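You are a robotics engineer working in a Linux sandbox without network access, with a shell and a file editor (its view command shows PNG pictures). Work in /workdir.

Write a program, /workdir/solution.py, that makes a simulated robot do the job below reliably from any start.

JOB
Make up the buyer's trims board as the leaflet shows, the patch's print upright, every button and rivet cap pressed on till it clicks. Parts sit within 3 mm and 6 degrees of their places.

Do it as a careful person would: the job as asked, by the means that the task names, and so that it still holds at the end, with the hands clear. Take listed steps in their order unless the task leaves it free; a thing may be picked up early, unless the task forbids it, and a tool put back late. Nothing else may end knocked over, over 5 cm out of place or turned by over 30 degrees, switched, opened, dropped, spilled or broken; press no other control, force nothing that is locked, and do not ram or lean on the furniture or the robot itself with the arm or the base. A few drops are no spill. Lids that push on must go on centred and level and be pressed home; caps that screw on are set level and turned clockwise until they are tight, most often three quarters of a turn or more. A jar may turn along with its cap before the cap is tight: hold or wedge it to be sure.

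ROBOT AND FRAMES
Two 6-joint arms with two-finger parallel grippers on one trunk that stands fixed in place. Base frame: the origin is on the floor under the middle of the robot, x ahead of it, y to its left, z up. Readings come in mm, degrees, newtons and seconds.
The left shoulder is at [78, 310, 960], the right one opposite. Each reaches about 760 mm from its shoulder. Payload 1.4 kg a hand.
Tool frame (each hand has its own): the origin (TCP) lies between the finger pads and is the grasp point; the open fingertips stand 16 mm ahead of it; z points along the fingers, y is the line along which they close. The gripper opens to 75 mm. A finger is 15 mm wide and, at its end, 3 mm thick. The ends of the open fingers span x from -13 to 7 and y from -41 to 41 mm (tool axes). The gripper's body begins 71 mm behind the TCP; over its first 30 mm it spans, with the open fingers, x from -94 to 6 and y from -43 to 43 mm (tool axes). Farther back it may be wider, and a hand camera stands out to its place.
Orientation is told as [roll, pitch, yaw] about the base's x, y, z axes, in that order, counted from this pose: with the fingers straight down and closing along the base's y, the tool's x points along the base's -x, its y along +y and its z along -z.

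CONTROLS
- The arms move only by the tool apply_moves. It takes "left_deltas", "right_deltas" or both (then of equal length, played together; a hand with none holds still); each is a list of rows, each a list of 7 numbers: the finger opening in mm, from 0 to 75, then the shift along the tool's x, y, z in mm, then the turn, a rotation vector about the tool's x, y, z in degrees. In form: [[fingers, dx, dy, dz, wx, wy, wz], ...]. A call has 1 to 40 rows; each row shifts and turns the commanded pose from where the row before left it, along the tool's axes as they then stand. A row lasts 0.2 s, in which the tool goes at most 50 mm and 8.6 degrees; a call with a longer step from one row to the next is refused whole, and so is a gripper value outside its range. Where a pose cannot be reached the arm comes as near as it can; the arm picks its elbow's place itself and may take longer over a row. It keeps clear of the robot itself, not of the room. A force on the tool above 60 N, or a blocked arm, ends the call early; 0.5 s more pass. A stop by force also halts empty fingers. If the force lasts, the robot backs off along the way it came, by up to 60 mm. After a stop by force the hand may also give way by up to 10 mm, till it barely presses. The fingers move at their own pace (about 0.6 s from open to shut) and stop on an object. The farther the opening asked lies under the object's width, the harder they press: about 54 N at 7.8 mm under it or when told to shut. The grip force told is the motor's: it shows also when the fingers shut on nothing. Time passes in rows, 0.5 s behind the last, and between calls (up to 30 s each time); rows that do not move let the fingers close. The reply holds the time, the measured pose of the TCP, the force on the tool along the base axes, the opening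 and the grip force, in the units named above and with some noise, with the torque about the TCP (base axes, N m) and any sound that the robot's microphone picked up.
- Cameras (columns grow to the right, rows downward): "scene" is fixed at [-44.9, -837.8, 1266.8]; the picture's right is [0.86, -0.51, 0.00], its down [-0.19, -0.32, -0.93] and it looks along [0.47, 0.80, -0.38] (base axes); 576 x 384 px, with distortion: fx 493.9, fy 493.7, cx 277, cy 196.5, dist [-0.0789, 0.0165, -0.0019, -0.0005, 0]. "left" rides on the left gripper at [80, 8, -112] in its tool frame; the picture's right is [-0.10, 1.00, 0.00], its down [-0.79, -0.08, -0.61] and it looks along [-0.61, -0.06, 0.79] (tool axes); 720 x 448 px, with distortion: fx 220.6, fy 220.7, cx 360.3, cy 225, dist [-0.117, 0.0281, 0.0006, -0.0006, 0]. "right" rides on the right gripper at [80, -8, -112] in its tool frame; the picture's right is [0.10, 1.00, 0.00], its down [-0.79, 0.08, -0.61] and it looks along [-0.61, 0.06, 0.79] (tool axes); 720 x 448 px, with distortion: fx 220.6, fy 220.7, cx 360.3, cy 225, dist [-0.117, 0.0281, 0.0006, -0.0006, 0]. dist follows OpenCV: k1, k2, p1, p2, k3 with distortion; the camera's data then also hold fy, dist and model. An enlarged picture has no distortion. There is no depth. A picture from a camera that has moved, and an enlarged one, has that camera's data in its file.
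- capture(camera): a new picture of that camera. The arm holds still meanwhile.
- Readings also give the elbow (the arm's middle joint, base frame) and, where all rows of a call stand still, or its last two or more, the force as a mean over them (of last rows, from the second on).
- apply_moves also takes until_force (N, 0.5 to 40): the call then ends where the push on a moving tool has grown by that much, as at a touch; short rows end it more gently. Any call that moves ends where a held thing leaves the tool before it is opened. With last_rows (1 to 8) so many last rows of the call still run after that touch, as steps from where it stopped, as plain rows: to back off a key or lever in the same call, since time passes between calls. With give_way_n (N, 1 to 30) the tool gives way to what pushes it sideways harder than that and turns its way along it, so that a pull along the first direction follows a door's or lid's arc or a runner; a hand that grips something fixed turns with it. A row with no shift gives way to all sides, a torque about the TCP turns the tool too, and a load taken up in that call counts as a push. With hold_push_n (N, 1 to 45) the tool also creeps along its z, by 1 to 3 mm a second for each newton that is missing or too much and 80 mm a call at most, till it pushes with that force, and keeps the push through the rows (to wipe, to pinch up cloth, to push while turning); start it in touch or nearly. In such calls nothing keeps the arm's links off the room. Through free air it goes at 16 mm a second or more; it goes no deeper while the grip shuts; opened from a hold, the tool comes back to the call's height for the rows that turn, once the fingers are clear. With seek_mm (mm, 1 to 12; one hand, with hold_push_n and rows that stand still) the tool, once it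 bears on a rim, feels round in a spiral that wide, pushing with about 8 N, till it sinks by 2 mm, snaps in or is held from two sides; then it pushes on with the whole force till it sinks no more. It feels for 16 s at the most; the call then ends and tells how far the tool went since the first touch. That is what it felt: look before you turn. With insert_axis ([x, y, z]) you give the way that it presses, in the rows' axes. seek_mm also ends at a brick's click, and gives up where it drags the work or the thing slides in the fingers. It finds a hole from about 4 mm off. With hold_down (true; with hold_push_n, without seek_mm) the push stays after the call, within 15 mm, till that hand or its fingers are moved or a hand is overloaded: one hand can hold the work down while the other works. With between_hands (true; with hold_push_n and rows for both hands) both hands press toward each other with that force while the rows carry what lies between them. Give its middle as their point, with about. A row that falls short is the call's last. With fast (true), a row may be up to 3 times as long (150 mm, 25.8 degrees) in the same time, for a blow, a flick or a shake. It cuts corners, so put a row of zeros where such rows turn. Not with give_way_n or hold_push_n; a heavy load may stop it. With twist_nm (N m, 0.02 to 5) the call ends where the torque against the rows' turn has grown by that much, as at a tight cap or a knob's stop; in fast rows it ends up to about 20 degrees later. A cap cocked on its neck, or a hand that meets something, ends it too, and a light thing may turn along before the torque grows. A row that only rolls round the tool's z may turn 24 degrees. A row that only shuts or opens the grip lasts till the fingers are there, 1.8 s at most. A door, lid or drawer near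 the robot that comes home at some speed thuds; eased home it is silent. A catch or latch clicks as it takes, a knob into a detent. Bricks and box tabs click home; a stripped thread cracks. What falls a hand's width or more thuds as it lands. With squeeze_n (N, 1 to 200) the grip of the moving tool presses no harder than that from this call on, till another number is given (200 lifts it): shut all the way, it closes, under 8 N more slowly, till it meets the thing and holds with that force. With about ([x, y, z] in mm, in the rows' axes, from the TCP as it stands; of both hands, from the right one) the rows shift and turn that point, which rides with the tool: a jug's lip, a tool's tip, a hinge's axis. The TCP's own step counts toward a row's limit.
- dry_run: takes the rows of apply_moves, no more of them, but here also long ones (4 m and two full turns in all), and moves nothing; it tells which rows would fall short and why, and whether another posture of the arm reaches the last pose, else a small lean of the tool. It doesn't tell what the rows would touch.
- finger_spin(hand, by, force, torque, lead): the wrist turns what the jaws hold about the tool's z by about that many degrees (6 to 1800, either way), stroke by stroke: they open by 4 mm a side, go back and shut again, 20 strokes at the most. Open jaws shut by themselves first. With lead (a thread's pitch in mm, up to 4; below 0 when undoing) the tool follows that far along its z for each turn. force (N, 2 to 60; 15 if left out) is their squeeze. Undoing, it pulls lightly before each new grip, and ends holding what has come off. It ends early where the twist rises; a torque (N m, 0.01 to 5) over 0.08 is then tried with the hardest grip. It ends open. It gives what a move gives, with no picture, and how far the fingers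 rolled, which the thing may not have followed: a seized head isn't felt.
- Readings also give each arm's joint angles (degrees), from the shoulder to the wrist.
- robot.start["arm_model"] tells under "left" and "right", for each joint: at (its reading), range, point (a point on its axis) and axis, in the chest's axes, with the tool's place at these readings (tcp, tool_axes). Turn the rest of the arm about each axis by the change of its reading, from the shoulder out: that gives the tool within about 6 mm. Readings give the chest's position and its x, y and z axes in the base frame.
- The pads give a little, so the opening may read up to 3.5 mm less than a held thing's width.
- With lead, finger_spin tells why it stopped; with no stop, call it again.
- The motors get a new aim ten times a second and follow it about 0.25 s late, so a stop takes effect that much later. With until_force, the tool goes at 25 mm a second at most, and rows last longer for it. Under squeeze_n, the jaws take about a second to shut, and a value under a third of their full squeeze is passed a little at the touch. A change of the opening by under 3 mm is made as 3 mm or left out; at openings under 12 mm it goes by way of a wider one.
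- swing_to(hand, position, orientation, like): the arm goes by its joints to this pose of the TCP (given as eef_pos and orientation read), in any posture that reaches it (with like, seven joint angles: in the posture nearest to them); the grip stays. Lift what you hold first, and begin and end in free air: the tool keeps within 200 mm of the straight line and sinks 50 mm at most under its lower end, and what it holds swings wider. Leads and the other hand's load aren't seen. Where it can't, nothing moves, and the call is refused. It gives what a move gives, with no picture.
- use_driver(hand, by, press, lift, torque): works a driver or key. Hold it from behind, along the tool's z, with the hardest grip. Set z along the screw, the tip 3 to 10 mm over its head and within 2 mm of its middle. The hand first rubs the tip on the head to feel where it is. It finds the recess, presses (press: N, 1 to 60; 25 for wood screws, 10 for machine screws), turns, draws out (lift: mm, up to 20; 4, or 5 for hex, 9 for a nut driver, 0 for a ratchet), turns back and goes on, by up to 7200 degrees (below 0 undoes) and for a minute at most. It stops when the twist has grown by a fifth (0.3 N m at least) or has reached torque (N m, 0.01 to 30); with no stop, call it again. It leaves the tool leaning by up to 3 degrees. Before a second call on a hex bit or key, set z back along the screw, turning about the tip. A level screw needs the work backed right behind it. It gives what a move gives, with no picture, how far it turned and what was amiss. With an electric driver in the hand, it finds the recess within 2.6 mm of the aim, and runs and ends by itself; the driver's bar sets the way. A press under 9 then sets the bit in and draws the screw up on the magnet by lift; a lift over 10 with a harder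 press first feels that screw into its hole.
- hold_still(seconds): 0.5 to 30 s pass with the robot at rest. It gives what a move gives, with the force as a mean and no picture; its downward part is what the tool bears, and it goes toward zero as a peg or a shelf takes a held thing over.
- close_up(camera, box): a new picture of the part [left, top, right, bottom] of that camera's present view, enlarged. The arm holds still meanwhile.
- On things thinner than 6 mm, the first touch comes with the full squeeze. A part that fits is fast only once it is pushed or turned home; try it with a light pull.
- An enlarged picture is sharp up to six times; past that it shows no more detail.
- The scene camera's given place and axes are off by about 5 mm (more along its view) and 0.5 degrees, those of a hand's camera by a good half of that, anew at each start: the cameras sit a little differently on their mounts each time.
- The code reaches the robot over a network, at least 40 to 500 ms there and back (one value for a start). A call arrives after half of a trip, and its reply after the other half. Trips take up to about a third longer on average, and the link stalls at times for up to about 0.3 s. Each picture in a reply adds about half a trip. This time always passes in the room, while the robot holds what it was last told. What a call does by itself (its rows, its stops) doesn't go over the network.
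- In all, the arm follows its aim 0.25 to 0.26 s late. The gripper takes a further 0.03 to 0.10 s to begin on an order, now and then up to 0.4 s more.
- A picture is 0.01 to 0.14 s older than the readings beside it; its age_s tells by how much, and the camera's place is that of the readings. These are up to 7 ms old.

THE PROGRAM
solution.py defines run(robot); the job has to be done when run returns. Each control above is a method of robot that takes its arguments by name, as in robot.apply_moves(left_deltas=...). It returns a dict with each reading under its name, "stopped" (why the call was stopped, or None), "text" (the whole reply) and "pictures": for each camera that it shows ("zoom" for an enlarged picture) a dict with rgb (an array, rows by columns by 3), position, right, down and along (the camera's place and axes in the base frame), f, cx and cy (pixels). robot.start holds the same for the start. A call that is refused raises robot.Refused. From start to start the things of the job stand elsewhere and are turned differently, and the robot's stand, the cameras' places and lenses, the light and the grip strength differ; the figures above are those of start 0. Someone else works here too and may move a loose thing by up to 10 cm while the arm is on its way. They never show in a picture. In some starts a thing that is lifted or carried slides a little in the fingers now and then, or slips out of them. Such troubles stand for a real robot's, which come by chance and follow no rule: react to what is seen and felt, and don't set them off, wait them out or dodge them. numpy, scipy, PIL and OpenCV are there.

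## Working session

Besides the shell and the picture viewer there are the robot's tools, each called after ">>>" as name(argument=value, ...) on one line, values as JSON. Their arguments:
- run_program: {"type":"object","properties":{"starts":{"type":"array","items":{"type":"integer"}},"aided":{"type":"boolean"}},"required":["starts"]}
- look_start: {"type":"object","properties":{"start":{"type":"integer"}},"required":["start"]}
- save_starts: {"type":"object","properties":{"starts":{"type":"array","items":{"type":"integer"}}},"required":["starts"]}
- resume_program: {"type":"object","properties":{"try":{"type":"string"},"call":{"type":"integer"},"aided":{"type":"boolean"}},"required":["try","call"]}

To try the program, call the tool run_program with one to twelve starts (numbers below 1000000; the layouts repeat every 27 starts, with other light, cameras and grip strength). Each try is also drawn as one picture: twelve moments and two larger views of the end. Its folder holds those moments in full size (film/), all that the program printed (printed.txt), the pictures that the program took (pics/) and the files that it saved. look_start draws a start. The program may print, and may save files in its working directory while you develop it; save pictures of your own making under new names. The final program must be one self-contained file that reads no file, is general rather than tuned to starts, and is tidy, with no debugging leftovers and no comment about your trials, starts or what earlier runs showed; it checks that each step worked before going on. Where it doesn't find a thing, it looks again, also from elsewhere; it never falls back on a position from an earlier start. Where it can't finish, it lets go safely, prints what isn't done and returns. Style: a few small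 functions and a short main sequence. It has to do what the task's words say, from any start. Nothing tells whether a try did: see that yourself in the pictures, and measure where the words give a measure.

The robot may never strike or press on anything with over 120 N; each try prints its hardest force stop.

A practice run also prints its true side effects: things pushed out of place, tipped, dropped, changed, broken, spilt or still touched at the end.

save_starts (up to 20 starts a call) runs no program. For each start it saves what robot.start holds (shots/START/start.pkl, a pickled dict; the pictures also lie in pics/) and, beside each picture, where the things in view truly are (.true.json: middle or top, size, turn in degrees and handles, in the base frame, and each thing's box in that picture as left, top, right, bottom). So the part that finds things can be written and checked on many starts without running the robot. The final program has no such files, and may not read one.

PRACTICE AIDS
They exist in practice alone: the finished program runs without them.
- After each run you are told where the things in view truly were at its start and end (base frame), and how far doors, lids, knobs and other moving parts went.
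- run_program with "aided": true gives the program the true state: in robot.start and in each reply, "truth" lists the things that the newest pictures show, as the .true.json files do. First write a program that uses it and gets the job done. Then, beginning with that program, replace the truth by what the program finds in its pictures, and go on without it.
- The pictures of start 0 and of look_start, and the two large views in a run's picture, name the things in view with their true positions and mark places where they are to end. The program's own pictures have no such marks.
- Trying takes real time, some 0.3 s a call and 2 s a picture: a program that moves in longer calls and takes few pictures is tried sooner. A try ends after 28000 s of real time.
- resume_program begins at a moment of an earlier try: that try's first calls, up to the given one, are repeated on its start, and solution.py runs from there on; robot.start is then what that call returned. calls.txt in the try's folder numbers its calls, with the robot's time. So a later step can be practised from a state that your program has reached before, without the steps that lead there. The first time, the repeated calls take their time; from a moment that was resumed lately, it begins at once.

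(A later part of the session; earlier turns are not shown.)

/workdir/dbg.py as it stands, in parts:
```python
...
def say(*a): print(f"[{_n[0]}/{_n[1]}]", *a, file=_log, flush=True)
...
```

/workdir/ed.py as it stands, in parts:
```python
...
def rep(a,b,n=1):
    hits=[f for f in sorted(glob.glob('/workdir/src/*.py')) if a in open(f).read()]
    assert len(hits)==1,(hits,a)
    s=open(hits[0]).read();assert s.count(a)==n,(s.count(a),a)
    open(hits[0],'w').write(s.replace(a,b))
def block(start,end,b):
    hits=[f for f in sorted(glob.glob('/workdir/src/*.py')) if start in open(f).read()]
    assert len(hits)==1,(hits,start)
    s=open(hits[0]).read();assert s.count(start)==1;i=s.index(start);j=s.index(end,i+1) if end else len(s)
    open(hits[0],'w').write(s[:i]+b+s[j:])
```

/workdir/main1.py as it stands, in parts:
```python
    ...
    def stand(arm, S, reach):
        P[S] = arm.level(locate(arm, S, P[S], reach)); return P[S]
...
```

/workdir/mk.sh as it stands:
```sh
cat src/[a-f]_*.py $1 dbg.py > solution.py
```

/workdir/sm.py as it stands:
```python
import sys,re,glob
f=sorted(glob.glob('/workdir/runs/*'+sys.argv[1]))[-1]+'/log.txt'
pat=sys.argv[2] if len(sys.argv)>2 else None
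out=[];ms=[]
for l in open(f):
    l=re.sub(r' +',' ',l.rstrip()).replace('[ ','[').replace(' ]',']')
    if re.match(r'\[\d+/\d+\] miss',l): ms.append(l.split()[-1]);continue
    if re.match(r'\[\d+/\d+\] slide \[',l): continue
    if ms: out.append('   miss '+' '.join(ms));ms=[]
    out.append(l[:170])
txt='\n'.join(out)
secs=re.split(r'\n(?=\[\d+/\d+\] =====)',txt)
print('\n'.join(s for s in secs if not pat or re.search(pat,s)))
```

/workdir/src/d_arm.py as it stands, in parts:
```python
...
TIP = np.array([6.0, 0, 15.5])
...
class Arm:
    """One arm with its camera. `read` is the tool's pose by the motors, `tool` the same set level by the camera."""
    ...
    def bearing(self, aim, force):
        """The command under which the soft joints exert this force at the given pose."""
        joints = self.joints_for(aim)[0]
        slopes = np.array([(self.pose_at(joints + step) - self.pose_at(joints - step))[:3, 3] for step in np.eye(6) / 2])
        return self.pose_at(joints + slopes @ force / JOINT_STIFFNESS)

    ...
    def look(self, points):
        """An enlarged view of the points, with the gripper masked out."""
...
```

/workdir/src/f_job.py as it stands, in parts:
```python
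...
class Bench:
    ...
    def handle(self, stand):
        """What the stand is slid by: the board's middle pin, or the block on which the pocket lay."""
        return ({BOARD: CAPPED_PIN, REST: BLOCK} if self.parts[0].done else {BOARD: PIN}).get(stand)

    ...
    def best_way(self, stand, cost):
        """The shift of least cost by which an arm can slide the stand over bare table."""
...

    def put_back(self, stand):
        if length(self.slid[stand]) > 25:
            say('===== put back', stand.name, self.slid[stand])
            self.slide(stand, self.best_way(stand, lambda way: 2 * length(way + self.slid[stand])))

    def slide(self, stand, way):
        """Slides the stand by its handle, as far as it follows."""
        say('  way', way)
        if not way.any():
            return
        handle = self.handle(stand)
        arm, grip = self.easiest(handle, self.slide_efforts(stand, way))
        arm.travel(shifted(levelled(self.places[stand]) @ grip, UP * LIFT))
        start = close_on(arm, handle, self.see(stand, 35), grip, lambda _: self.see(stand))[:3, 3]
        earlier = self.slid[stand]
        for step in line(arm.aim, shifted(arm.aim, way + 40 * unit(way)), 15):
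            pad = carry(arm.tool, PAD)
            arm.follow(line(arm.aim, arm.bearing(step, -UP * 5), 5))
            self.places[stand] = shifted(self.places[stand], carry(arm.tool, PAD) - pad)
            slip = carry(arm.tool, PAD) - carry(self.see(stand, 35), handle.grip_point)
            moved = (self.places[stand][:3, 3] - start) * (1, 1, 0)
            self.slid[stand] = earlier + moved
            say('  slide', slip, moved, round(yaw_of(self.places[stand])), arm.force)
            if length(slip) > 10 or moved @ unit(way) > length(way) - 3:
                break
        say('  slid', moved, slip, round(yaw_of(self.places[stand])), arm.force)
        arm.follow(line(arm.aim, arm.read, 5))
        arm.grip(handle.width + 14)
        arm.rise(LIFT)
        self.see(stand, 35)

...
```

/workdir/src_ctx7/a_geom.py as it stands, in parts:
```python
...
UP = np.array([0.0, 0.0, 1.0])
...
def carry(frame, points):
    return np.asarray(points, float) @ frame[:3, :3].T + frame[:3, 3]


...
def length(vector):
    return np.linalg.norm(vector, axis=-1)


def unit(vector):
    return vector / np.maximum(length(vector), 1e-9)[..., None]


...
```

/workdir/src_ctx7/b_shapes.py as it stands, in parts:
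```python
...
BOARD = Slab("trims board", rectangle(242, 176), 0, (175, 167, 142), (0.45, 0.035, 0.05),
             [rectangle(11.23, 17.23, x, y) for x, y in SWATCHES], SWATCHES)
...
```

```bash
cd /workdir && for b in 035 037 038 040 042 043 047; do echo -n "$b: "; grep -h TIME runs/$b*/log.txt | awk '{printf "%s ", $3}'; echo; done; for d in runs/049*; do echo $d $(stat -c %y $d/solution.py | cut -c12-19) $(stat -c %y $d/fit0001.pkl | cut -c12-19) $(stat -c %y $d/log.txt | cut -c12-19); done; cat runs/049_start253/printed.txt; ls -lt --time-style=full-iso runs/049_start253/*.pkl | awk '{print $7,$9}' | (head -3; tail -3)
```

```text
035: 308 1076 18 562 2253 322 1648 1755 18 18 1952 1929 
037: 1927 2338 5731 1072 3552 479 2223 2605 847 2030 3190 1794 
038: 1873 2900 2432 2288 2147 2105 2731 2780 1861 1597 1863 1966 
040: 2130 1790 2100 1796 420 2166 2447 1733 73 1537 1982 1192 
042: 2364 20 1652 1835 2137 36 2071 2573 1760 2392 2099 1716 
043: 1554 1776 1948 2222 1698 2700 2464 1863 2132 2556 2220 2072 
047: 1953 1803 2441 1888 1667 1478 2070 1137 2252 1900 1402 3348 
runs/049_start230 19:20:16 19:20:39 19:43:25
runs/049_start243 19:20:04 19:20:30 19:42:13
runs/049_start247 19:20:05 19:20:29 19:35:05
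runs/049_start249 19:20:15 19:20:38 19:44:15
runs/049_start252 19:19:53 19:20:18 19:44:08
runs/049_start253 19:19:53 19:20:21 19:45:15
runs/049_start254 19:20:17 19:20:42 19:42:34
runs/049_start256 19:20:04 19:20:28 19:44:51
runs/049_start257 19:19:52 19:20:11 19:40:23
runs/049_start258 19:19:52 19:20:14 19:45:07
runs/049_start263 19:20:16 19:20:40 19:38:09
runs/049_start266 19:20:03 19:20:24 19:41:31
19:45:15.299609944 runs/049_start253/fit0241.pkl
19:45:12.361453202 runs/049_start253/fit0240.pkl
19:44:30.913720577 runs/049_start253/fit0239.pkl
19:20:22.638456660 runs/049_start253/fit0003.pkl
19:20:22.528784952 runs/049_start253/fit0002.pkl
19:20:21.969829682 runs/049_start253/fit0001.pkl
```

```bash
cd /workdir && for r in 047_start223 047_start232 049_start252; do echo "## $r"; awk '/===== work sample/{f=1} /slid /{if(f==1){print; f=0}} f==1&&/grip |way|gripped/' runs/$r/log.txt | sed 's/  */ /g' | cut -c1-120; awk '/put back sample/{f=1} /put back trims|TIME/{f=0} f' runs/$r/log.txt | sed 's/  */ /g' | cut -c1-120; done
```

```text
## 047_start223
[49/150] way [-80. 0. 0.]
[49/150] grip left yaw 0 tilt 10 0.6
[52/160] gripped [ 1.95 -0. -0.08] 40.0
[60/176] slid [-84.52 -2.53 0. ] [3.21 0.7 0.04] -88 [ 6.2 -0.7 5.2]
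[232/730] ===== put back sample rest [-84.52 -2.53 0. ]
[233/740] way [80. 0. 0.]
[233/740] grip left yaw 90 tilt 10 0.5
[235/746] miss [-0.17 -2.02 -0.25] 0.69
[236/748] miss [-1.3 1.59 -0.5 ] 1.2
[237/750] miss [-0.03 0.33 0.53] 0.53
[237/752] gripped [-0.79 -0.2 -0.2 ] 31.9
[238/754] slide [-0.52 -1.52 -0.26] [0.16 0.84 0. ] -89 [-5.3 -1.4 7.2]
[239/756] slide [-0.23 -1.94 -0.69] [0.69 1.3 0. ] -89 [-7.6 -0.6 7.8]
[240/758] slide [ 0.25 -3.48 -2.75] [1.06 2.19 0. ] -89 [-9.4 -0.3 9.5]
[241/760] slide [ 1.2 -4.37 -4.91] [6.41 3.36 0. ] -89 [-8.2 -1.4 9. ]
[242/762] slide [ 1.91 -5.95 -7.61] [19.65 5.36 0. ] -89 [-9.8 -0.4 8.1]
[243/764] slide [ 3.02 -5.53 -8.55] [36.93 6.26 0. ] -89 [-11.7 -0.3 8.5]
[243/764] slid [36.93 6.26 0. ] [ 3.02 -5.53 -8.55] -89 [-11.7 -0.3 8.5]
## 047_start232
[58/175] way [-80. 0. 0.]
[58/175] grip left yaw 90 tilt 10 0.5
[61/185] gripped [-0.47 -0.54 -0.87] 31.9
[69/201] slid [-84.74 3.06 -0. ] [-1.95 -2.43 -1.89] -97 [5.1 0.2 3.2]
[299/968] ===== put back sample rest [-84.74 3.06 0. ]
[300/978] way [80. 0. 0.]
[300/978] grip left yaw 90 tilt 10 0.4
[302/984] miss [-1.09 -1.14 1.06] 0.71
[303/986] miss [ 1.79 -0.27 0.26] 1.04
[304/988] miss [-1.34 -0.25 -0.9 ] 1.1
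[304/990] gripped [-1.93 0.03 -1.13] 31.9
[305/992] slide [-1.09 -1.44 0.24] [ 0.3 0.95 -0. ] -97 [-4.9 -0.2 6.1]
[306/994] slide [-1.09 -1.37 0.18] [0.8 1.1 0. ] -97 [-7.8 -1. 7.7]
[307/996] slide [-1.18 -0.9 1.58] [ 1.31 0.74 -0. ] -97 [-8.6 0.1 8.4]
[308/998] slide [-1.22 4.07 6.82] [ 1.52 -3.84 -0. ] -97 [-9.8 0.5 9.4]
[309/1000] slide [-0.05 5.99 8.99] [12.46 -5.5 -0. ] -96 [-10.1 -0.3 8.7]
[309/1000] slid [12.46 -5.5 -0. ] [-0.05 5.99 8.99] -96 [-10.1 -0.3 8.7]
## 049_start252
[50/201] way [-40. 0. 0.]
[50/201] grip left yaw 0 tilt 10 0.2
[54/213] gripped [ 1.35 -0.2 -0.09] 39.8
[60/225] slid [-43.01 -1.34 0. ] [ 2.6 -0.62 0.42] -93 [7.4 0.9 5.7]
[274/908] ===== put back sample rest [-43.01 -1.34 0. ]
[275/918] way [40. 0. 0.]
[275/918] grip left yaw 0 tilt 10 0.2
[277/924] miss [-1.62 0.9 2.06] 0.94
[278/926] miss [0.15 1.05 0.29] 0.54
[278/928] gripped [0.92 0.06 0.04] 39.8
[279/930] slide [ 2.68 0.41 -0.01] [-0.08 -0.15 -0. ] -93 [-6. 0. 8.]
[280/932] slide [2.83 0.15 0.91] [ 0.41 -0.23 0. ] -93 [-7.8 0.3 8.1]
[281/934] slide [3.15 0.65 1.89] [ 0.9 -0. 0. ] -93 [-9.2 -0.1 9.6]
[282/936] slide [3.39 0.67 2.99] [1.51 0.06 0. ] -93 [-11. 0. 9.9]
[282/937] TEXT apply_moves stopped in row 4 (left hand): the held thing left the tool; the commanded pose is now the mea
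[282/937] (trouble) the left arm stopped in row 4 (left hand): the held thing le
[282/939] ===== put back sample rest [-41.5 -1.29 0. ]
[284/947] way [40. 0. 0.]
[284/947] grip left yaw 90 tilt 10 0.2
[286/953] miss [ 0.44 -3.33 -0.36] 1.12
[287/955] miss [ 0.21 -0.2 0.1 ] 0.1
[288/957] miss [-0.26 0.99 0.23] 0.52
[288/959] gripped [-0.62 -0.73 -0.43] 31.9
[289/961] slide [-0.05 -1.81 -0.26] [ 0.21 2.41 -0. ] -93 [-6.6 -0.7 6.9]
[290/963] slide [ 0.21 -3.16 -1.78] [0.8 3.63 0. ] -93 [-7.7 -0.5 7.9]
[291/965] slide [-0.35 0.82 3.45] [ 1.41 0.03 -0. ] -93 [-9.2 0. 8.5]
[292/967] slide [-1.01 4.86 8.76] [ 2.39 -4.43 -0. ] -92 [-10. -0.4 8.2]
[292/967] slid [ 2.39 -4.43 -0. ] [-1.01 4.86 8.76] -92 [-10. -0.4 8.2]
```

```bash
cd /workdir && python3 - <<'E'
from ed import *
block("    def put_back(self, stand):","    def slide(",'''    def put_back(self, stand):
        for _ in range(2):
            if length(self.slid[stand]) > 30:
                say('===== put back', stand.name, self.slid[stand])
                self.slide(stand, self.best_way(stand, lambda way: 2 * length(way + self.slid[stand])))

''')
rep("way + 40 * unit(way)), 15)","way + 80 * unit(way)), 15)")
rep("arm.bearing(step, -UP * 5), 5))","arm.bearing(step, -UP * (5 if stand is BOARD else 2)), 5))")
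rep("if length(slip) > 10 or moved","if length(slip) > 10 + handle.width / 4 or moved")
E
sed -n '/    def slide(self/,/    def free_spot/p' src/f_job.py; python3 clean.py; sh mk.sh
```

```text
    def slide(self, stand, way):
        """Slides the stand by its handle, as far as it follows."""
        say('  way', way)
        if not way.any():
            return
        handle = self.handle(stand)
        arm, grip = self.easiest(handle, self.slide_efforts(stand, way))
        arm.travel(shifted(levelled(self.places[stand]) @ grip, UP * LIFT))
        start = close_on(arm, handle, self.see(stand, 35), grip, lambda _: self.see(stand))[:3, 3]
        earlier = self.slid[stand]
        for step in line(arm.aim, shifted(arm.aim, way + 80 * unit(way)), 15):
            pad = carry(arm.tool, PAD)
            arm.follow(line(arm.aim, arm.bearing(step, -UP * (5 if stand is BOARD else 2)), 5))
            self.places[stand] = shifted(self.places[stand], carry(arm.tool, PAD) - pad)
            slip = carry(arm.tool, PAD) - carry(self.see(stand, 35), handle.grip_point)
            moved = (self.places[stand][:3, 3] - start) * (1, 1, 0)
            self.slid[stand] = earlier + moved
            say('  slide', slip, moved, round(yaw_of(self.places[stand])), arm.force)
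            if length(slip) > 10 + handle.width / 4 or moved @ unit(way) > length(way) - 3:
                break
        say('  slid', moved, slip, round(yaw_of(self.places[stand])), arm.force)
        arm.follow(line(arm.aim, arm.read, 5))
        arm.grip(handle.width + 14)
        arm.rise(LIFT)
        self.see(stand, 35)

    def free_spot(self, shape, start, end, berth=0):
once: ['run']
1333 lines; longest 132
```

>>> run_program(starts=[277,279,280,285,286,287,291,292,294,295,296,300])

```text
start 277: the program ran to its end; ended at 1375 s after 872 calls; force stops 0; side effects: none; picture: runs/050_start277/film.png
truly, at the start (base frame, mm): trims board middle [531.0, 94.0, 753.0], turned -95.0 degrees; button fly sample middle [561.0, 466.0, 753.0], turned -84.0 degrees; zip sample middle [568.0, 402.0, 755.0], turned -84.0 degrees; waistband patch middle [629.0, 324.0, 753.0], turned -84.0 degrees; pocket sample middle [535.0, 314.0, 752.0], turned -84.0 degrees; sample spool middle [586.0, -131.0, 761.0], turned -115.0 degrees; sample spool middle [523.0, -267.0, 761.0], turned -115.0 degrees; fly button middle [444.0, -175.0, 756.0], turned -115.0 degrees; fly button middle [486.0, -85.0, 756.0], turned -115.0 degrees; fly button middle [423.0, -221.0, 756.0], turned -115.0 degrees; fly button middle [465.0, -130.0, 756.0], turned -115.0 degrees; rivet cap middle [473.0, -244.0, 755.0], turned -115.0 degrees; rivet board middle [509.0, -178.0, 744.0], turned -115.0 degrees; sample rest middle [570.0, 382.0, 742.0], turned -84.0 degrees
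truly, at the end (base frame, mm): trims board middle [525.0, 93.0, 753.0], turned -76.0 degrees; button fly sample middle [509.0, 185.0, 748.0], turned -76.0 degrees; zip sample middle [521.0, 132.0, 750.0], turned -76.0 degrees; waistband patch middle [590.0, 53.0, 748.0], turned -76.0 degrees; pocket sample middle [503.0, 65.0, 748.0], turned -77.0 degrees; sample spool middle [540.0, 2.0, 764.0], turned -70.0 degrees; sample spool middle [493.0, -9.0, 764.0], turned -50.0 degrees; fly button middle [561.0, 198.0, 755.0], turned -60.0 degrees; fly button middle [526.0, 190.0, 755.0], turned -70.0 degrees; fly button middle [491.0, 181.0, 755.0], turned -48.0 degrees; fly button middle [456.0, 173.0, 755.0], turned -59.0 degrees; rivet cap middle [586.0, 149.0, 754.0], turned -73.0 degrees; rivet cap middle [456.0, 117.0, 754.0], turned -54.0 degrees; rivet cap middle [585.0, 80.0, 754.0], turned -63.0 degrees; rivet cap middle [598.0, 25.0, 754.0], turned -62.0 degrees; rivet cap middle [520.0, 89.0, 754.0], turned -66.0 degrees
The board is made up.

start 279: the program ran to its end; ended at 1662 s after 1014 calls; force stops 0; side effects: none; picture: runs/050_start279/film.png
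truly, at the start (base frame, mm): trims board middle [352.0, -28.0, 750.0], turned 79.0 degrees; button fly sample middle [540.0, 347.0, 750.0], turned -91.0 degrees; zip sample middle [539.0, 282.0, 752.0], turned -91.0 degrees; waistband patch middle [589.0, 197.0, 750.0], turned -91.0 degrees; pocket sample middle [496.0, 199.0, 750.0], turned -91.0 degrees; sample spool middle [444.0, -244.0, 758.0], turned -110.0 degrees; sample spool middle [394.0, -385.0, 758.0], turned -110.0 degrees; fly button middle [307.0, -301.0, 753.0], turned -110.0 degrees; fly button middle [341.0, -207.0, 753.0], turned -110.0 degrees; fly button middle [290.0, -348.0, 753.0], turned -110.0 degrees; fly button middle [324.0, -254.0, 753.0], turned -110.0 degrees; rivet cap middle [393.0, -226.0, 752.0], turned -110.0 degrees; rivet cap middle [376.0, -273.0, 752.0], turned -110.0 degrees; rivet cap middle [359.0, -320.0, 752.0], turned -110.0 degrees; rivet cap middle [342.0, -367.0, 752.0], turned -110.0 degrees; rivet cap middle [428.0, -291.0, 752.0], turned -110.0 degrees
truly, at the end (base frame, mm): trims board middle [354.0, -28.0, 750.0], turned 79.0 degrees; button fly sample middle [330.0, -119.0, 745.0], turned 79.0 degrees; zip sample middle [341.0, -66.0, 747.0], turned 79.0 degrees; waistband patch middle [310.0, 37.0, 745.0], turned 78.0 degrees; pocket sample middle [388.0, -12.0, 745.0], turned 79.0 degrees; sample spool middle [377.0, 61.0, 761.0], turned -70.0 degrees; sample spool middle [424.0, 53.0, 761.0], turned -53.0 degrees; fly button middle [277.0, -109.0, 753.0], turned -69.0 degrees; fly button middle [312.0, -116.0, 753.0], turned -90.0 degrees; fly button middle [348.0, -123.0, 753.0], turned -68.0 degrees; fly button middle [383.0, -129.0, 753.0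], turned -92.0 degrees; rivet cap middle [274.0, -53.0, 752.0], turned -82.0 degrees; rivet cap middle [406.0, -79.0, 752.0], turned -79.0 degrees; rivet cap middle [305.0, 8.0, 752.0], turned -51.0 degrees; rivet cap middle [315.0, 64.0, 752.0], turned -50.0 degrees; rivet cap middle [360.0, -26.0, 752.0], turned -67.0 degrees
The board is made up.

start 280: the program ran to its end; ended at 2164 s after 1091 calls; force stops 0; side effects: none; picture: runs/050_start280/film.png
truly, at the start (base frame, mm): trims board middle [544.0, -24.0, 763.0], turned -105.0 degrees; button fly sample middle [630.0, 327.0, 763.0], turned -108.0 degrees; zip sample middle [610.0, 265.0, 765.0], turned -108.0 degrees; waistband patch middle [633.0, 169.0, 763.0], turned -108.0 degrees; pocket sample middle [543.0, 199.0, 763.0], turned -108.0 degrees; sample spool middle [543.0, -277.0, 771.0], turned -116.0 degrees; sample spool middle [478.0, -413.0, 771.0], turned -116.0 degrees; fly button middle [401.0, -320.0, 766.0], turned -116.0 degrees; fly button middle [444.0, -230.0, 766.0], turned -116.0 degrees; fly button middle [379.0, -365.0, 766.0], turned -116.0 degrees; fly button middle [422.0, -275.0, 766.0], turned -116.0 degrees; rivet cap middle [450.0, -344.0, 765.0], turned -116.0 degrees; rivet cap middle [429.0, -389.0, 765.0], turned -116.0 degrees; rivet board middle [466.0, -323.0, 754.0], turned -116.0 degrees; sample rest middle [603.0, 246.0, 752.0], turned -108.0 degrees
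truly, at the end (base frame, mm): trims board middle [536.0, -15.0, 763.0], turned -121.0 degrees; button fly sample middle [588.0, 62.0, 758.0], turned -121.0 degrees; zip sample middle [561.0, 16.0, 760.0], turned -120.0 degrees; waistband patch middle [555.0, -90.0, 758.0], turned -121.0 degrees; pocket sample middle [501.0, -20.0, 758.0], turned -122.0 degrees; sample spool middle [483.0, -91.0, 774.0], turned -104.0 degrees; sample spool middle [442.0, -67.0, 774.0], turned -80.0 degrees; fly button middle [635.0, 35.0, 765.0], turned -89.0 degrees; fly button middle [605.0, 53.0, 765.0], turned -100.0 degrees; fly button middle [574.0, 72.0, 765.0], turned -73.0 degrees; fly button middle [543.0, 90.0, 765.0], turned -87.0 degrees; rivet cap middle [619.0, -18.0, 764.0], turned -104.0 degrees; rivet cap middle [504.0, 50.0, 764.0], turned -82.0 degrees; rivet cap middle [570.0, -66.0, 764.0], turned -93.0 degrees; rivet cap middle [541.0, -115.0, 764.0], turned -92.0 degrees; rivet cap middle [529.0, -15.0, 764.0], turned -76.0 degrees
The board is made up.

start 285: the program ran to its end; ended at 1498 s after 829 calls; force stops 0; side effects: none; picture: runs/050_start285/film.png
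truly, at the start (base frame, mm): trims board middle [425.0, 101.0, 763.0], turned 164.0 degrees; button fly sample middle [628.0, 423.0, 763.0], turned -111.0 degrees; zip sample middle [605.0, 363.0, 765.0], turned -111.0 degrees; waistband patch middle [624.0, 266.0, 763.0], turned -111.0 degrees; pocket sample middle [537.0, 298.0, 763.0], turned -111.0 degrees; sample spool middle [498.0, -107.0, 771.0], turned -110.0 degrees; sample spool middle [448.0, -248.0, 771.0], turned -110.0 degrees; fly button middle [361.0, -164.0, 767.0], turned -110.0 degrees; fly button middle [394.0, -70.0, 767.0], turned -110.0 degrees; fly button middle [344.0, -211.0, 767.0], turned -110.0 degrees; fly button middle [378.0, -117.0, 767.0], turned -110.0 degrees; rivet cap middle [446.0, -88.0, 765.0], turned -110.0 degrees; rivet cap middle [429.0, -136.0, 765.0], turned -110.0 degrees; rivet cap middle [413.0, -183.0, 765.0], turned -110.0 degrees; rivet cap middle [396.0, -230.0, 765.0], turned -110.0 degrees; rivet cap middle [481.0, -154.0, 765.0], turned -110.0 degrees
truly, at the end (base frame, mm): trims board middle [414.0, 99.0, 763.0], turned 152.0 degrees; button fly sample middle [493.0, 49.0, 758.0], turned 152.0 degrees; zip sample middle [446.0, 76.0, 760.0], turned 152.0 degrees; waistband patch middle [339.0, 76.0, 758.0], turned 152.0 degrees; pocket sample middle [408.0, 135.0, 758.0], turned 152.0 degrees; sample spool middle [336.0, 148.0, 774.0], turned -85.0 degrees; sample spool middle [358.0, 191.0, 774.0], turned -67.0 degrees; fly button middle [468.0, 2.0, 766.0], turned -109.0 degrees; fly button middle [485.0, 34.0, 766.0], turned -107.0 degrees; fly button middle [502.0, 65.0, 766.0], turned -97.0 degrees; fly button middle [519.0, 97.0, 766.0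], turned -94.0 degrees; rivet cap middle [415.0, 16.0, 765.0], turned -109.0 degrees; rivet cap middle [478.0, 134.0, 765.0], turned -95.0 degrees; rivet cap middle [364.0, 63.0, 765.0], turned -86.0 degrees; rivet cap middle [314.0, 90.0, 765.0], turned -73.0 degrees; rivet cap middle [414.0, 106.0, 765.0], turned -79.0 degrees
The board is made up.

start 286: the program ran to its end; ended at 1753 s after 869 calls; force stops 0; side effects: none; picture: runs/050_start286/film.png
truly, at the start (base frame, mm): trims board middle [450.0, 56.0, 751.0], turned -88.0 degrees; button fly sample middle [587.0, 426.0, 751.0], turned -95.0 degrees; zip sample middle [582.0, 361.0, 753.0], turned -95.0 degrees; waistband patch middle [627.0, 273.0, 751.0], turned -95.0 degrees; pocket sample middle [532.0, 280.0, 751.0], turned -95.0 degrees; sample spool middle [638.0, -228.0, 759.0], turned -126.0 degrees; sample spool middle [550.0, -349.0, 759.0], turned -126.0 degrees; fly button middle [490.0, -244.0, 754.0], turned -126.0 degrees; fly button middle [549.0, -163.0, 754.0], turned -126.0 degrees; fly button middle [461.0, -285.0, 754.0], turned -126.0 degrees; fly button middle [520.0, -204.0, 754.0], turned -126.0 degrees; rivet board middle [553.0, -259.0, 742.0], turned -126.0 degrees; sample rest middle [580.0, 341.0, 740.0], turned -95.0 degrees
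truly, at the end (base frame, mm): trims board middle [456.0, 58.0, 751.0], turned -100.0 degrees; button fly sample middle [477.0, 149.0, 746.0], turned -100.0 degrees; zip sample middle [468.0, 96.0, 748.0], turned -100.0 degrees; waistband patch middle [500.0, -6.0, 746.0], turned -100.0 degrees; pocket sample middle [422.0, 42.0, 746.0], turned -100.0 degrees; sample spool middle [434.0, -32.0, 762.0], turned -109.0 degrees; sample spool middle [387.0, -24.0, 762.0], turned -91.0 degrees; fly button middle [531.0, 141.0, 753.0], turned -97.0 degrees; fly button middle [496.0, 147.0, 753.0], turned -103.0 degrees; fly button middle [460.0, 153.0, 753.0], turned -84.0 degrees; fly button middle [425.0, 159.0, 753.0], turned -92.0 degrees; rivet cap middle [535.0, 85.0, 752.0], turned -99.0 degrees; rivet cap middle [403.0, 108.0, 752.0], turned -88.0 degrees; rivet cap middle [506.0, 23.0, 752.0], turned -103.0 degrees; rivet cap middle [496.0, -33.0, 752.0], turned -99.0 degrees; rivet cap middle [449.0, 56.0, 752.0], turned -78.0 degrees
The board is made up.

start 287: the program ran to its end; ended at 1731 s after 950 calls; force stops 0; side effects: none; picture: runs/050_start287/film.png
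truly, at the start (base frame, mm): trims board middle [440.0, 126.0, 755.0], turned 175.0 degrees; button fly sample middle [476.0, 515.0, 755.0], turned -86.0 degrees; zip sample middle [481.0, 450.0, 757.0], turned -86.0 degrees; waistband patch middle [538.0, 370.0, 755.0], turned -86.0 degrees; pocket sample middle [444.0, 363.0, 755.0], turned -86.0 degrees; sample spool middle [469.0, -36.0, 763.0], turned -69.0 degrees; sample spool middle [521.0, -177.0, 763.0], turned -69.0 degrees; fly button middle [401.0, -169.0, 759.0], turned -69.0 degrees; fly button middle [366.0, -75.0, 759.0], turned -69.0 degrees; fly button middle [419.0, -216.0, 759.0], turned -69.0 degrees; fly button middle [383.0, -122.0, 759.0], turned -69.0 degrees; rivet board middle [448.0, -124.0, 746.0], turned -69.0 degrees; sample rest middle [482.0, 430.0, 745.0], turned -86.0 degrees; leaflet middle [732.0, 170.0, 869.0], turned -96.0 degrees
truly, at the end (base frame, mm): trims board middle [445.0, 133.0, 755.0], turned 178.0 degrees; button fly sample middle [538.0, 124.0, 750.0], turned 178.0 degrees; zip sample middle [484.0, 127.0, 752.0], turned 178.0 degrees; waistband patch middle [388.0, 80.0, 750.0], turned 178.0 degrees; pocket sample middle [424.0, 164.0, 750.0], turned 179.0 degrees; sample spool middle [353.0, 143.0, 766.0], turned -40.0 degrees; sample spool middle [354.0, 191.0, 766.0], turned -24.0 degrees; fly button middle [537.0, 70.0, 758.0], turned -48.0 degrees; fly button middle [538.0, 106.0, 758.0], turned -43.0 degrees; fly button middle [539.0, 142.0, 758.0], turned -31.0 degrees; fly button middle [540.0, 178.0, 758.0], turned -30.0 degrees; rivet cap middle [482.0, 59.0, 757.0], turned -58.0 degrees; rivet cap middle [487.0, 193.0, 757.0], turned -32.0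 degrees; rivet cap middle [416.0, 79.0, 757.0], turned -38.0 degrees; rivet cap middle [359.0, 81.0, 757.0], turned -18.0 degrees; rivet cap middle [442.0, 139.0, 757.0], turned -48.0 degrees
The board is made up.

start 291: the program ran to its end; ended at 1389 s after 722 calls; force stops 0; side effects: none; picture: runs/050_start291/film.png
truly, at the start (base frame, mm): trims board middle [403.0, 108.0, 762.0], turned 162.0 degrees; button fly sample middle [363.0, 501.0, 762.0], turned -87.0 degrees; zip sample middle [366.0, 436.0, 764.0], turned -87.0 degrees; waistband patch middle [422.0, 355.0, 762.0], turned -87.0 degrees; pocket sample middle [327.0, 351.0, 762.0], turned -87.0 degrees; sample spool middle [595.0, -67.0, 770.0], turned -87.0 degrees; sample spool middle [604.0, -217.0, 770.0], turned -87.0 degrees; fly button middle [491.0, -174.0, 765.0], turned -87.0 degrees; fly button middle [485.0, -74.0, 765.0], turned -87.0 degrees; fly button middle [494.0, -224.0, 765.0], turned -87.0 degrees; fly button middle [488.0, -124.0, 765.0], turned -87.0 degrees; rivet board middle [549.0, -145.0, 753.0], turned -87.0 degrees; sample rest middle [367.0, 416.0, 752.0], turned -87.0 degrees; leaflet middle [698.0, 207.0, 876.0], turned -84.0 degrees
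truly, at the end (base frame, mm): trims board middle [401.0, 108.0, 762.0], turned 161.0 degrees; button fly sample middle [487.0, 71.0, 757.0], turned 161.0 degrees; zip sample middle [436.0, 90.0, 759.0], turned 161.0 degrees; waistband patch middle [330.0, 74.0, 757.0], turned 161.0 degrees; pocket sample middle [389.0, 141.0, 757.0], turned 161.0 degrees; sample spool middle [316.0, 143.0, 773.0], turned -49.0 degrees; sample spool middle [332.0, 189.0, 773.0], turned -36.0 degrees; fly button middle [470.0, 21.0, 765.0], turned -67.0 degrees; fly button middle [482.0, 55.0, 765.0], turned -74.0 degrees; fly button middle [494.0, 89.0, 765.0], turned -54.0 degrees; fly button middle [505.0, 123.0, 765.0], turned -63.0 degrees; rivet cap middle [304.0, 84.0, 764.0], turned -29.0 degrees; sample rest middle [367.0, 416.0, 752.0], turned -87.0 degrees; seat bush middle [423.0, 620.0, 757.0], turned -85.0 degrees; seat bush middle [417.0, 680.0, 757.0], turned -85.0 degrees; beehive spring middle [482.0, 625.0, 761.0], turned -85.0 degrees
The board is made up.

start 292: the program ran to its end; ended at 1488 s after 927 calls; force stops 0; side effects: none; picture: runs/050_start292/film.png
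truly, at the start (base frame, mm): trims board middle [499.0, 138.0, 761.0], turned -5.0 degrees; button fly sample middle [507.0, 503.0, 761.0], turned -109.0 degrees; zip sample middle [486.0, 442.0, 763.0], turned -109.0 degrees; waistband patch middle [508.0, 345.0, 761.0], turned -109.0 degrees; pocket sample middle [422.0, 374.0, 761.0], turned -109.0 degrees; sample spool middle [590.0, -76.0, 769.0], turned -83.0 degrees; sample spool middle [607.0, -225.0, 769.0], turned -83.0 degrees; fly button middle [492.0, -188.0, 764.0], turned -83.0 degrees; fly button middle [480.0, -88.0, 764.0], turned -83.0 degrees; fly button middle [497.0, -237.0, 764.0], turned -83.0 degrees; fly button middle [486.0, -138.0, 764.0], turned -83.0 degrees; rivet cap middle [535.0, -82.0, 763.0], turned -83.0 degrees; rivet cap middle [541.0, -132.0, 763.0], turned -83.0 degrees; rivet cap middle [546.0, -181.0, 763.0], turned -83.0 degrees; rivet cap middle [552.0, -231.0, 763.0], turned -83.0 degrees; rivet cap middle [595.0, -125.0, 763.0], turned -83.0 degrees
truly, at the end (base frame, mm): trims board middle [497.0, 139.0, 761.0], turned -35.0 degrees; button fly sample middle [423.0, 198.0, 756.0], turned -35.0 degrees; zip sample middle [467.0, 167.0, 758.0], turned -35.0 degrees; waistband patch middle [573.0, 152.0, 756.0], turned -35.0 degrees; pocket sample middle [500.0, 104.0, 756.0], turned -35.0 degrees; sample spool middle [568.0, 81.0, 772.0], turned -93.0 degrees; sample spool middle [541.0, 42.0, 772.0], turned -82.0 degrees; fly button middle [455.0, 242.0, 764.0], turned -61.0 degrees; fly button middle [434.0, 213.0, 764.0], turned -75.0 degrees; fly button middle [413.0, 183.0, 764.0], turned -58.0 degrees; fly button middle [393.0, 154.0, 764.0], turned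 -74.0 degrees; rivet cap middle [506.0, 222.0, 763.0], turned -76.0 degrees; rivet cap middle [429.0, 112.0, 763.0], turned -80.0 degrees; rivet cap middle [550.0, 169.0, 763.0], turned -74.0 degrees; rivet cap middle [597.0, 136.0, 763.0], turned -71.0 degrees; rivet cap middle [496.0, 132.0, 763.0], turned -53.0 degrees
The board is made up.

start 294: the program ran to its end; ended at 765 s after 636 calls; force stops 0; side effects: none; picture: runs/050_start294/film.png
truly, at the start (base frame, mm): trims board middle [457.0, 30.0, 752.0], turned 22.0 degrees; button fly sample middle [434.0, 385.0, 752.0], turned -71.0 degrees; zip sample middle [456.0, 324.0, 754.0], turned -71.0 degrees; waistband patch middle [533.0, 262.0, 752.0], turned -71.0 degrees; pocket sample middle [444.0, 231.0, 752.0], turned -71.0 degrees; sample spool middle [588.0, -168.0, 760.0], turned -85.0 degrees; sample spool middle [601.0, -318.0, 760.0], turned -85.0 degrees; fly button middle [487.0, -277.0, 756.0], turned -85.0 degrees; fly button middle [479.0, -178.0, 756.0], turned -85.0 degrees; fly button middle [492.0, -327.0, 756.0], turned -85.0 degrees; fly button middle [483.0, -228.0, 756.0], turned -85.0 degrees; sample rest middle [462.0, 305.0, 742.0], turned -71.0 degrees
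truly, at the end (base frame, mm): trims board middle [460.0, 27.0, 752.0], turned 22.0 degrees; button fly sample middle [434.0, 385.0, 752.0], turned -71.0 degrees; zip sample middle [244.0, 463.0, 737.0], turned -46.0 degrees; waistband patch middle [490.0, 99.0, 747.0], turned 22.0 degrees; pocket sample middle [491.0, 9.0, 747.0], turned 20.0 degrees; sample spool middle [588.0, -168.0, 760.0], turned -85.0 degrees; sample spool middle [601.0, -318.0, 760.0], turned -85.0 degrees; fly button middle [487.0, -277.0, 756.0], turned -85.0 degrees; fly button middle [479.0, -178.0, 756.0], turned -85.0 degrees; fly button middle [492.0, -327.0, 756.0], turned -85.0 degrees; fly button middle [483.0, -228.0, 756.0], turned -85.0 degrees; rivet cap middle [533.0, -173.0, 755.0], turned -85.0 degrees; rivet cap middle [538.0, -223.0, 755.0], turned -85.0 degrees; rivet cap middle [542.0, -273.0, 755.0], turned -85.0 degrees; rivet cap middle [546.0, -323.0, 755.0], turned -85.0 degrees; rivet cap middle [593.0, -218.0, 755.0], turned -85.0 degrees
GIVEN UP the zip cannot be got home
Stopped: the zip cannot be got home
Not done: zip, fly, gold button, silver button, black button, red button, rivet cap, rivet cap, rivet cap, rivet cap, rivet cap, rivet cap, spool, spool

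start 295: the program ran to its end; ended at 1498 s after 860 calls; force stops 0; side effects: none; picture: runs/050_start295/film.png
truly, at the start (base frame, mm): trims board middle [463.0, 100.0, 762.0], turned -9.0 degrees; button fly sample middle [444.0, 464.0, 762.0], turned -108.0 degrees; zip sample middle [423.0, 402.0, 764.0], turned -108.0 degrees; waistband patch middle [446.0, 306.0, 762.0], turned -108.0 degrees; pocket sample middle [358.0, 335.0, 762.0], turned -108.0 degrees; sample spool middle [462.0, -71.0, 770.0], turned -93.0 degrees; sample spool middle [455.0, -221.0, 770.0], turned -93.0 degrees; fly button middle [348.0, -166.0, 766.0], turned -93.0 degrees; fly button middle [353.0, -66.0, 766.0], turned -93.0 degrees; fly button middle [345.0, -216.0, 766.0], turned -93.0 degrees; fly button middle [350.0, -116.0, 766.0], turned -93.0 degrees; rivet cap middle [407.0, -69.0, 765.0], turned -93.0 degrees; rivet cap middle [405.0, -119.0, 765.0], turned -93.0 degrees; rivet cap middle [403.0, -169.0, 765.0], turned -93.0 degrees; rivet cap middle [400.0, -219.0, 765.0], turned -93.0 degrees; rivet cap middle [460.0, -121.0, 765.0], turned -93.0 degrees
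truly, at the end (base frame, mm): trims board middle [453.0, 103.0, 762.0], turned -7.0 degrees; button fly sample middle [360.0, 119.0, 757.0], turned -7.0 degrees; zip sample middle [414.0, 113.0, 759.0], turned -7.0 degrees; waistband patch middle [513.0, 151.0, 757.0], turned -7.0 degrees; pocket sample middle [471.0, 70.0, 757.0], turned -7.0 degrees; sample spool middle [544.0, 86.0, 773.0], turned -78.0 degrees; sample spool middle [538.0, 39.0, 773.0], turned -63.0 degrees; fly button middle [367.0, 173.0, 765.0], turned -53.0 degrees; fly button middle [362.0, 137.0, 765.0], turned -66.0 degrees; fly button middle [358.0, 102.0, 765.0], turned -46.0 degrees; fly button middle [354.0, 66.0, 765.0], turned -65.0 degrees; rivet cap middle [422.0, 180.0, 764.0], turned -66.0 degrees; rivet cap middle [406.0, 47.0, 764.0], turned -66.0 degrees; rivet cap middle [486.0, 154.0, 764.0], turned -58.0 degrees; rivet cap middle [542.0, 148.0, 764.0], turned -57.0 degrees; rivet cap middle [455.0, 96.0, 764.0], turned -66.0 degrees
The board is made up.

start 296: the program ran to its end; ended at 1365 s after 800 calls; force stops 1, the hardest at 60 N; side effects: none; picture: runs/050_start296/film.png
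truly, at the start (base frame, mm): trims board middle [420.0, 133.0, 749.0], turned -9.0 degrees; button fly sample middle [398.0, 528.0, 749.0], turned -89.0 degrees; zip sample middle [400.0, 463.0, 751.0], turned -89.0 degrees; waistband patch middle [454.0, 380.0, 749.0], turned -89.0 degrees; pocket sample middle [361.0, 378.0, 749.0], turned -89.0 degrees; sample spool middle [519.0, -63.0, 757.0], turned -83.0 degrees; sample spool middle [536.0, -212.0, 757.0], turned -83.0 degrees; fly button middle [421.0, -175.0, 752.0], turned -83.0 degrees; fly button middle [409.0, -75.0, 752.0], turned -83.0 degrees; fly button middle [426.0, -224.0, 752.0], turned -83.0 degrees; fly button middle [415.0, -125.0, 752.0], turned -83.0 degrees; rivet board middle [477.0, -143.0, 740.0], turned -83.0 degrees
truly, at the end (base frame, mm): trims board middle [414.0, 132.0, 749.0], turned -22.0 degrees; button fly sample middle [330.0, 173.0, 744.0], turned -22.0 degrees; zip sample middle [378.0, 152.0, 746.0], turned -22.0 degrees; waistband patch middle [485.0, 163.0, 744.0], turned -22.0 degrees; pocket sample middle [424.0, 100.0, 744.0], turned -22.0 degrees; sample spool middle [497.0, 93.0, 760.0], turned -68.0 degrees; sample spool middle [480.0, 49.0, 760.0], turned -52.0 degrees; fly button middle [349.0, 223.0, 752.0], turned -33.0 degrees; fly button middle [336.0, 189.0, 752.0], turned -55.0 degrees; fly button middle [322.0, 156.0, 752.0], turned -33.0 degrees; fly button middle [309.0, 123.0, 752.0], turned -45.0 degrees; rivet cap middle [404.0, 215.0, 751.0], turned -61.0 degrees; rivet cap middle [355.0, 91.0, 751.0], turned -47.0 degrees; rivet cap middle [459.0, 174.0, 751.0], turned -49.0 degrees; rivet cap middle [512.0, 153.0, 751.0], turned -55.0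 degrees; rivet cap middle [415.0, 126.0, 751.0], turned -56.0 degrees
The board is made up.

start 300: the program ran to its end; ended at 1975 s after 1034 calls; force stops 0; side effects: none; picture: runs/050_start300/film.png
truly, at the start (base frame, mm): trims board middle [590.0, -61.0, 750.0], turned -93.0 degrees; button fly sample middle [549.0, 328.0, 750.0], turned -85.0 degrees; zip sample middle [555.0, 263.0, 752.0], turned -85.0 degrees; waistband patch middle [613.0, 184.0, 750.0], turned -85.0 degrees; pocket sample middle [521.0, 176.0, 750.0], turned -85.0 degrees; sample spool middle [549.0, -286.0, 758.0], turned -93.0 degrees; sample spool middle [540.0, -436.0, 758.0], turned -93.0 degrees; fly button middle [433.0, -380.0, 753.0], turned -93.0 degrees; fly button middle [439.0, -280.0, 753.0], turned -93.0 degrees; fly button middle [430.0, -430.0, 753.0], turned -93.0 degrees; fly button middle [436.0, -330.0, 753.0], turned -93.0 degrees; rivet cap middle [494.0, -283.0, 752.0], turned -93.0 degrees; rivet cap middle [491.0, -333.0, 752.0], turned -93.0 degrees; rivet cap middle [488.0, -383.0, 752.0], turned -93.0 degrees; rivet cap middle [485.0, -433.0, 752.0], turned -93.0 degrees; rivet cap middle [546.0, -336.0, 752.0], turned -93.0 degrees
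truly, at the end (base frame, mm): trims board middle [593.0, -49.0, 750.0], turned -92.0 degrees; button fly sample middle [602.0, 45.0, 745.0], turned -92.0 degrees; zip sample middle [600.0, -10.0, 747.0], turned -92.0 degrees; waistband patch middle [646.0, -107.0, 745.0], turned -93.0 degrees; pocket sample middle [561.0, -69.0, 745.0], turned -94.0 degrees; sample spool middle [583.0, -140.0, 761.0], turned -71.0 degrees; sample spool middle [535.0, -139.0, 761.0], turned -51.0 degrees; fly button middle [656.0, 42.0, 752.0], turned -41.0 degrees; fly button middle [620.0, 44.0, 752.0], turned -58.0 degrees; fly button middle [584.0, 45.0, 752.0], turned -33.0 degrees; fly button middle [548.0, 47.0, 752.0], turned -40.0 degrees; rivet cap middle [667.0, -12.0, 751.0], turned -70.0 degrees; rivet cap middle [533.0, -7.0, 751.0], turned -43.0 degrees; rivet cap middle [647.0, -78.0, 751.0], turned -46.0 degrees; rivet cap middle [644.0, -135.0, 751.0], turned -54.0 degrees; rivet cap middle [587.0, -52.0, 751.0], turned -48.0 degrees
The board is made up.
```

```bash
cd /workdir; python3 st.py 050 | head -12; python3 sm.py 050_start294 'zip' | grep -v "(trouble)" | cut -c1-150 | head -50
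```

```text
050_start277 g4 g4 g4 g4 P16 P24 P24 g15 P16 P10 | troubles 0
050_start279 P33 P33 P33 P24 P33 P24 P42 P33 P42 P33 | troubles 0
050_start280 P24 g15 g9 g15 P42 P42 P42 P42 P33 P33 | troubles 2
050_start285 g4 g4 g4 g4 P24 g15 g15 P16 P24 P16 | troubles 0
050_start286 g4 g4 g4 g4 P10 P10 g15 g9 P10 P10 | troubles 1
050_start287 P33 P33 P24 P33 P24 P24 P16 P24 P24 P24 | troubles 3
050_start291 g0 g4 g4 g4 P24 P24 P24 P33 P24 P24 | troubles 0
050_start292 g15 g4 g9 g4 g15 P24 P24 P24 P24 P16 | troubles 0
050_start294  | troubles 25
050_start295 g4 g4 g4 g4 P42 P33 P33 P33 P33 P42 | troubles 1
050_start296 P24 g0 P0 g9 P16 P16 g9 P16 g15 P16 | troubles 2
050_start300 P42 P33 P33 P42 P42 P42 P42 P42 P42 P33 | troubles 0
[73/258] ===== zip [-40. 6.]
[74/268] spot [291.71 -149.37 731.61] -160 10.215893098705578 214
[74/268] grip left yaw 90 tilt 15 2.5
   miss 0.96 0.55
[77/283] gripped [-0.38 1.38 0.35] 27.5
[77/294] grip right yaw 90 tilt 5 0.6
[77/300] TROUBLE the zip is not where it was expected
[90/320] TEXT apply_moves heard: thud
[95/326] hunted [-41.81 612.58 -4.03] -48 1
[95/326] TROUBLE neither arm reaches there
[101/339] hunted [-7.58 9.09 -1.1] -48 0
[101/339] TROUBLE neither arm reaches there
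[106/352] hunted [-0.47 -0.14 -0.15] -48 0
[106/352] TROUBLE neither arm reaches there
[112/365] hunted [-0.12 0.02 0.36] -48 0
[112/365] TROUBLE neither arm reaches there
[117/378] hunted [0.25 -0.15 -0.] -48 0
[117/378] TROUBLE neither arm reaches there
[123/391] hunted [-0.11 0.25 0.21] -48 0
[123/391] TROUBLE neither arm reaches there
[128/404] hunted [-0.13 0.1 -0.38] -48 1
[128/404] TROUBLE neither arm reaches there
[134/417] hunted [0.05 -0.29 -0.01] -48 0
[134/417] TROUBLE neither arm reaches there
[139/430] hunted [0.11 0.47 0.17] -48 1
[139/430] TROUBLE neither arm reaches there
[145/443] hunted [-0.1 -0.11 0.09] -48 0
[145/443] TROUBLE neither arm reaches there
[151/456] hunted [0.06 0. -0.12] -48 0
[151/456] TROUBLE neither arm reaches there
[156/469] hunted [0.03 -0.38 0.11] -48 0
[156/469] TROUBLE neither arm reaches there
[163/482] hunted [0.13 0.35 -0.3] -48 0
[163/482] TROUBLE neither arm reaches there
[168/495] hunted [0.11 -0.45 0.07] -48 0
[168/495] TROUBLE neither arm reaches there
[173/508] hunted [-0.13 0.25 0.25] -48 0
[173/508] TROUBLE neither arm reaches there
[178/521] hunted [-0.06 0.46 0.1] -48 1
[178/521] TROUBLE neither arm reaches there
[183/534] hunted [-0.61 -0. 0.44] -48 0
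[183/534] TROUBLE neither arm reaches there
[188/547] hunted [0.54 -0.33 -0.71] -48 0
[188/547] TROUBLE neither arm reaches there
[195/560] hunted [0.16 -0.28 0.01] -48 0
[195/560] TROUBLE neither arm reaches there
[201/573] hunted [0.06 0.13 -0.14] -48 0
[201/573] TROUBLE neither arm reaches there
[207/586] hunted [-0.1 0.02 0.3] -48 1
[207/586] TROUBLE neither arm reaches there
```

```bash
cd /workdir && sed -n '283,321p' runs/050_start294/calls.txt | cut -c1-200; ls runs/050_start294/film | head -20
```

```text
283 394.9 s apply_moves
284 396.5 s swing_to
285 397.3 s apply_moves
286 401.2 s apply_moves
287 402.4 s apply_moves
288 403.7 s apply_moves
289 404.9 s apply_moves
290 406.2 s apply_moves
291 407.6 s apply_moves
292 410.1 s apply_moves
293 412.5 s apply_moves
294 415.1 s swing_to
295 416.0 s apply_moves
296 417.5 s swing_to
297 418.4 s apply_moves
298 419.6 s apply_moves
299 419.8 s close_up
300 421.4 s swing_to
301 422.2 s apply_moves
302 422.4 s close_up
303 423.6 s swing_to
304 424.5 s apply_moves
305 424.6 s close_up
306 425.1 s close_up
307 425.4 s close_up
308 427.7 s swing_to
309 428.5 s apply_moves
310 428.6 s close_up
311 428.9 s close_up
312 429.2 s close_up
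313 431.6 s close_up
314 432.3 s close_up
315 432.9 s close_up
316 433.6 s close_up
317 436.0 s swing_to
318 436.8 s apply_moves
319 438.3 s apply_moves
320 439.6 s swing_to
321 440.4 s apply_moves
00_0s.png
01_36s.png
02_63s.png
03_105s.png
04_137s.png
05_193s.png
06_243s.png
07_340s.png
08_422s.png
09_580s.png
10_679s.png
11_765s.png
```

View /workdir/runs/050_start294/film.png

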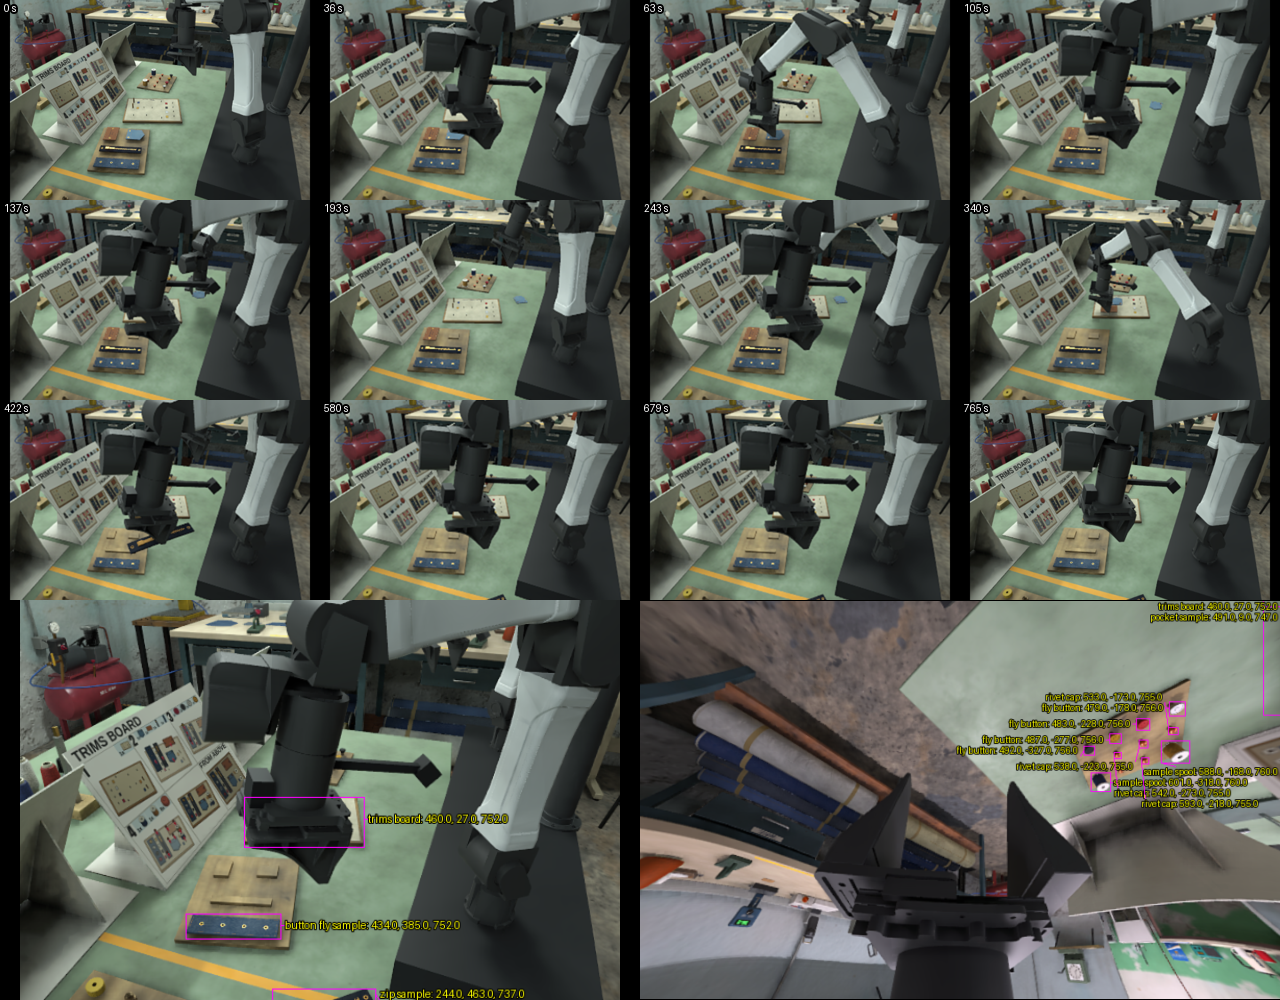

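```bash
cd /workdir && cat > mainP.py <<'E'


def run(robot):
    robot.start['pictures'] = robot.capture(camera='left')['pictures']
    robot.start['stopped'] = None
    arm = Arm(robot, 'left')
    print(arm.read[:3, 3], arm.force, arm.width, robot.start['left_grip_force'])
    v = arm.look(carry(arm.tool, [TIP + (0, 45, 0), TIP - (0, 45, 0), TIP + (50, 0, 0), TIP - (50, 0, 0)]))
    cv2.imwrite('hand.png', v.raw[::-1, ::-1, ::-1])
E
sh mk.sh mainP.py
```

```text
(no output)
```

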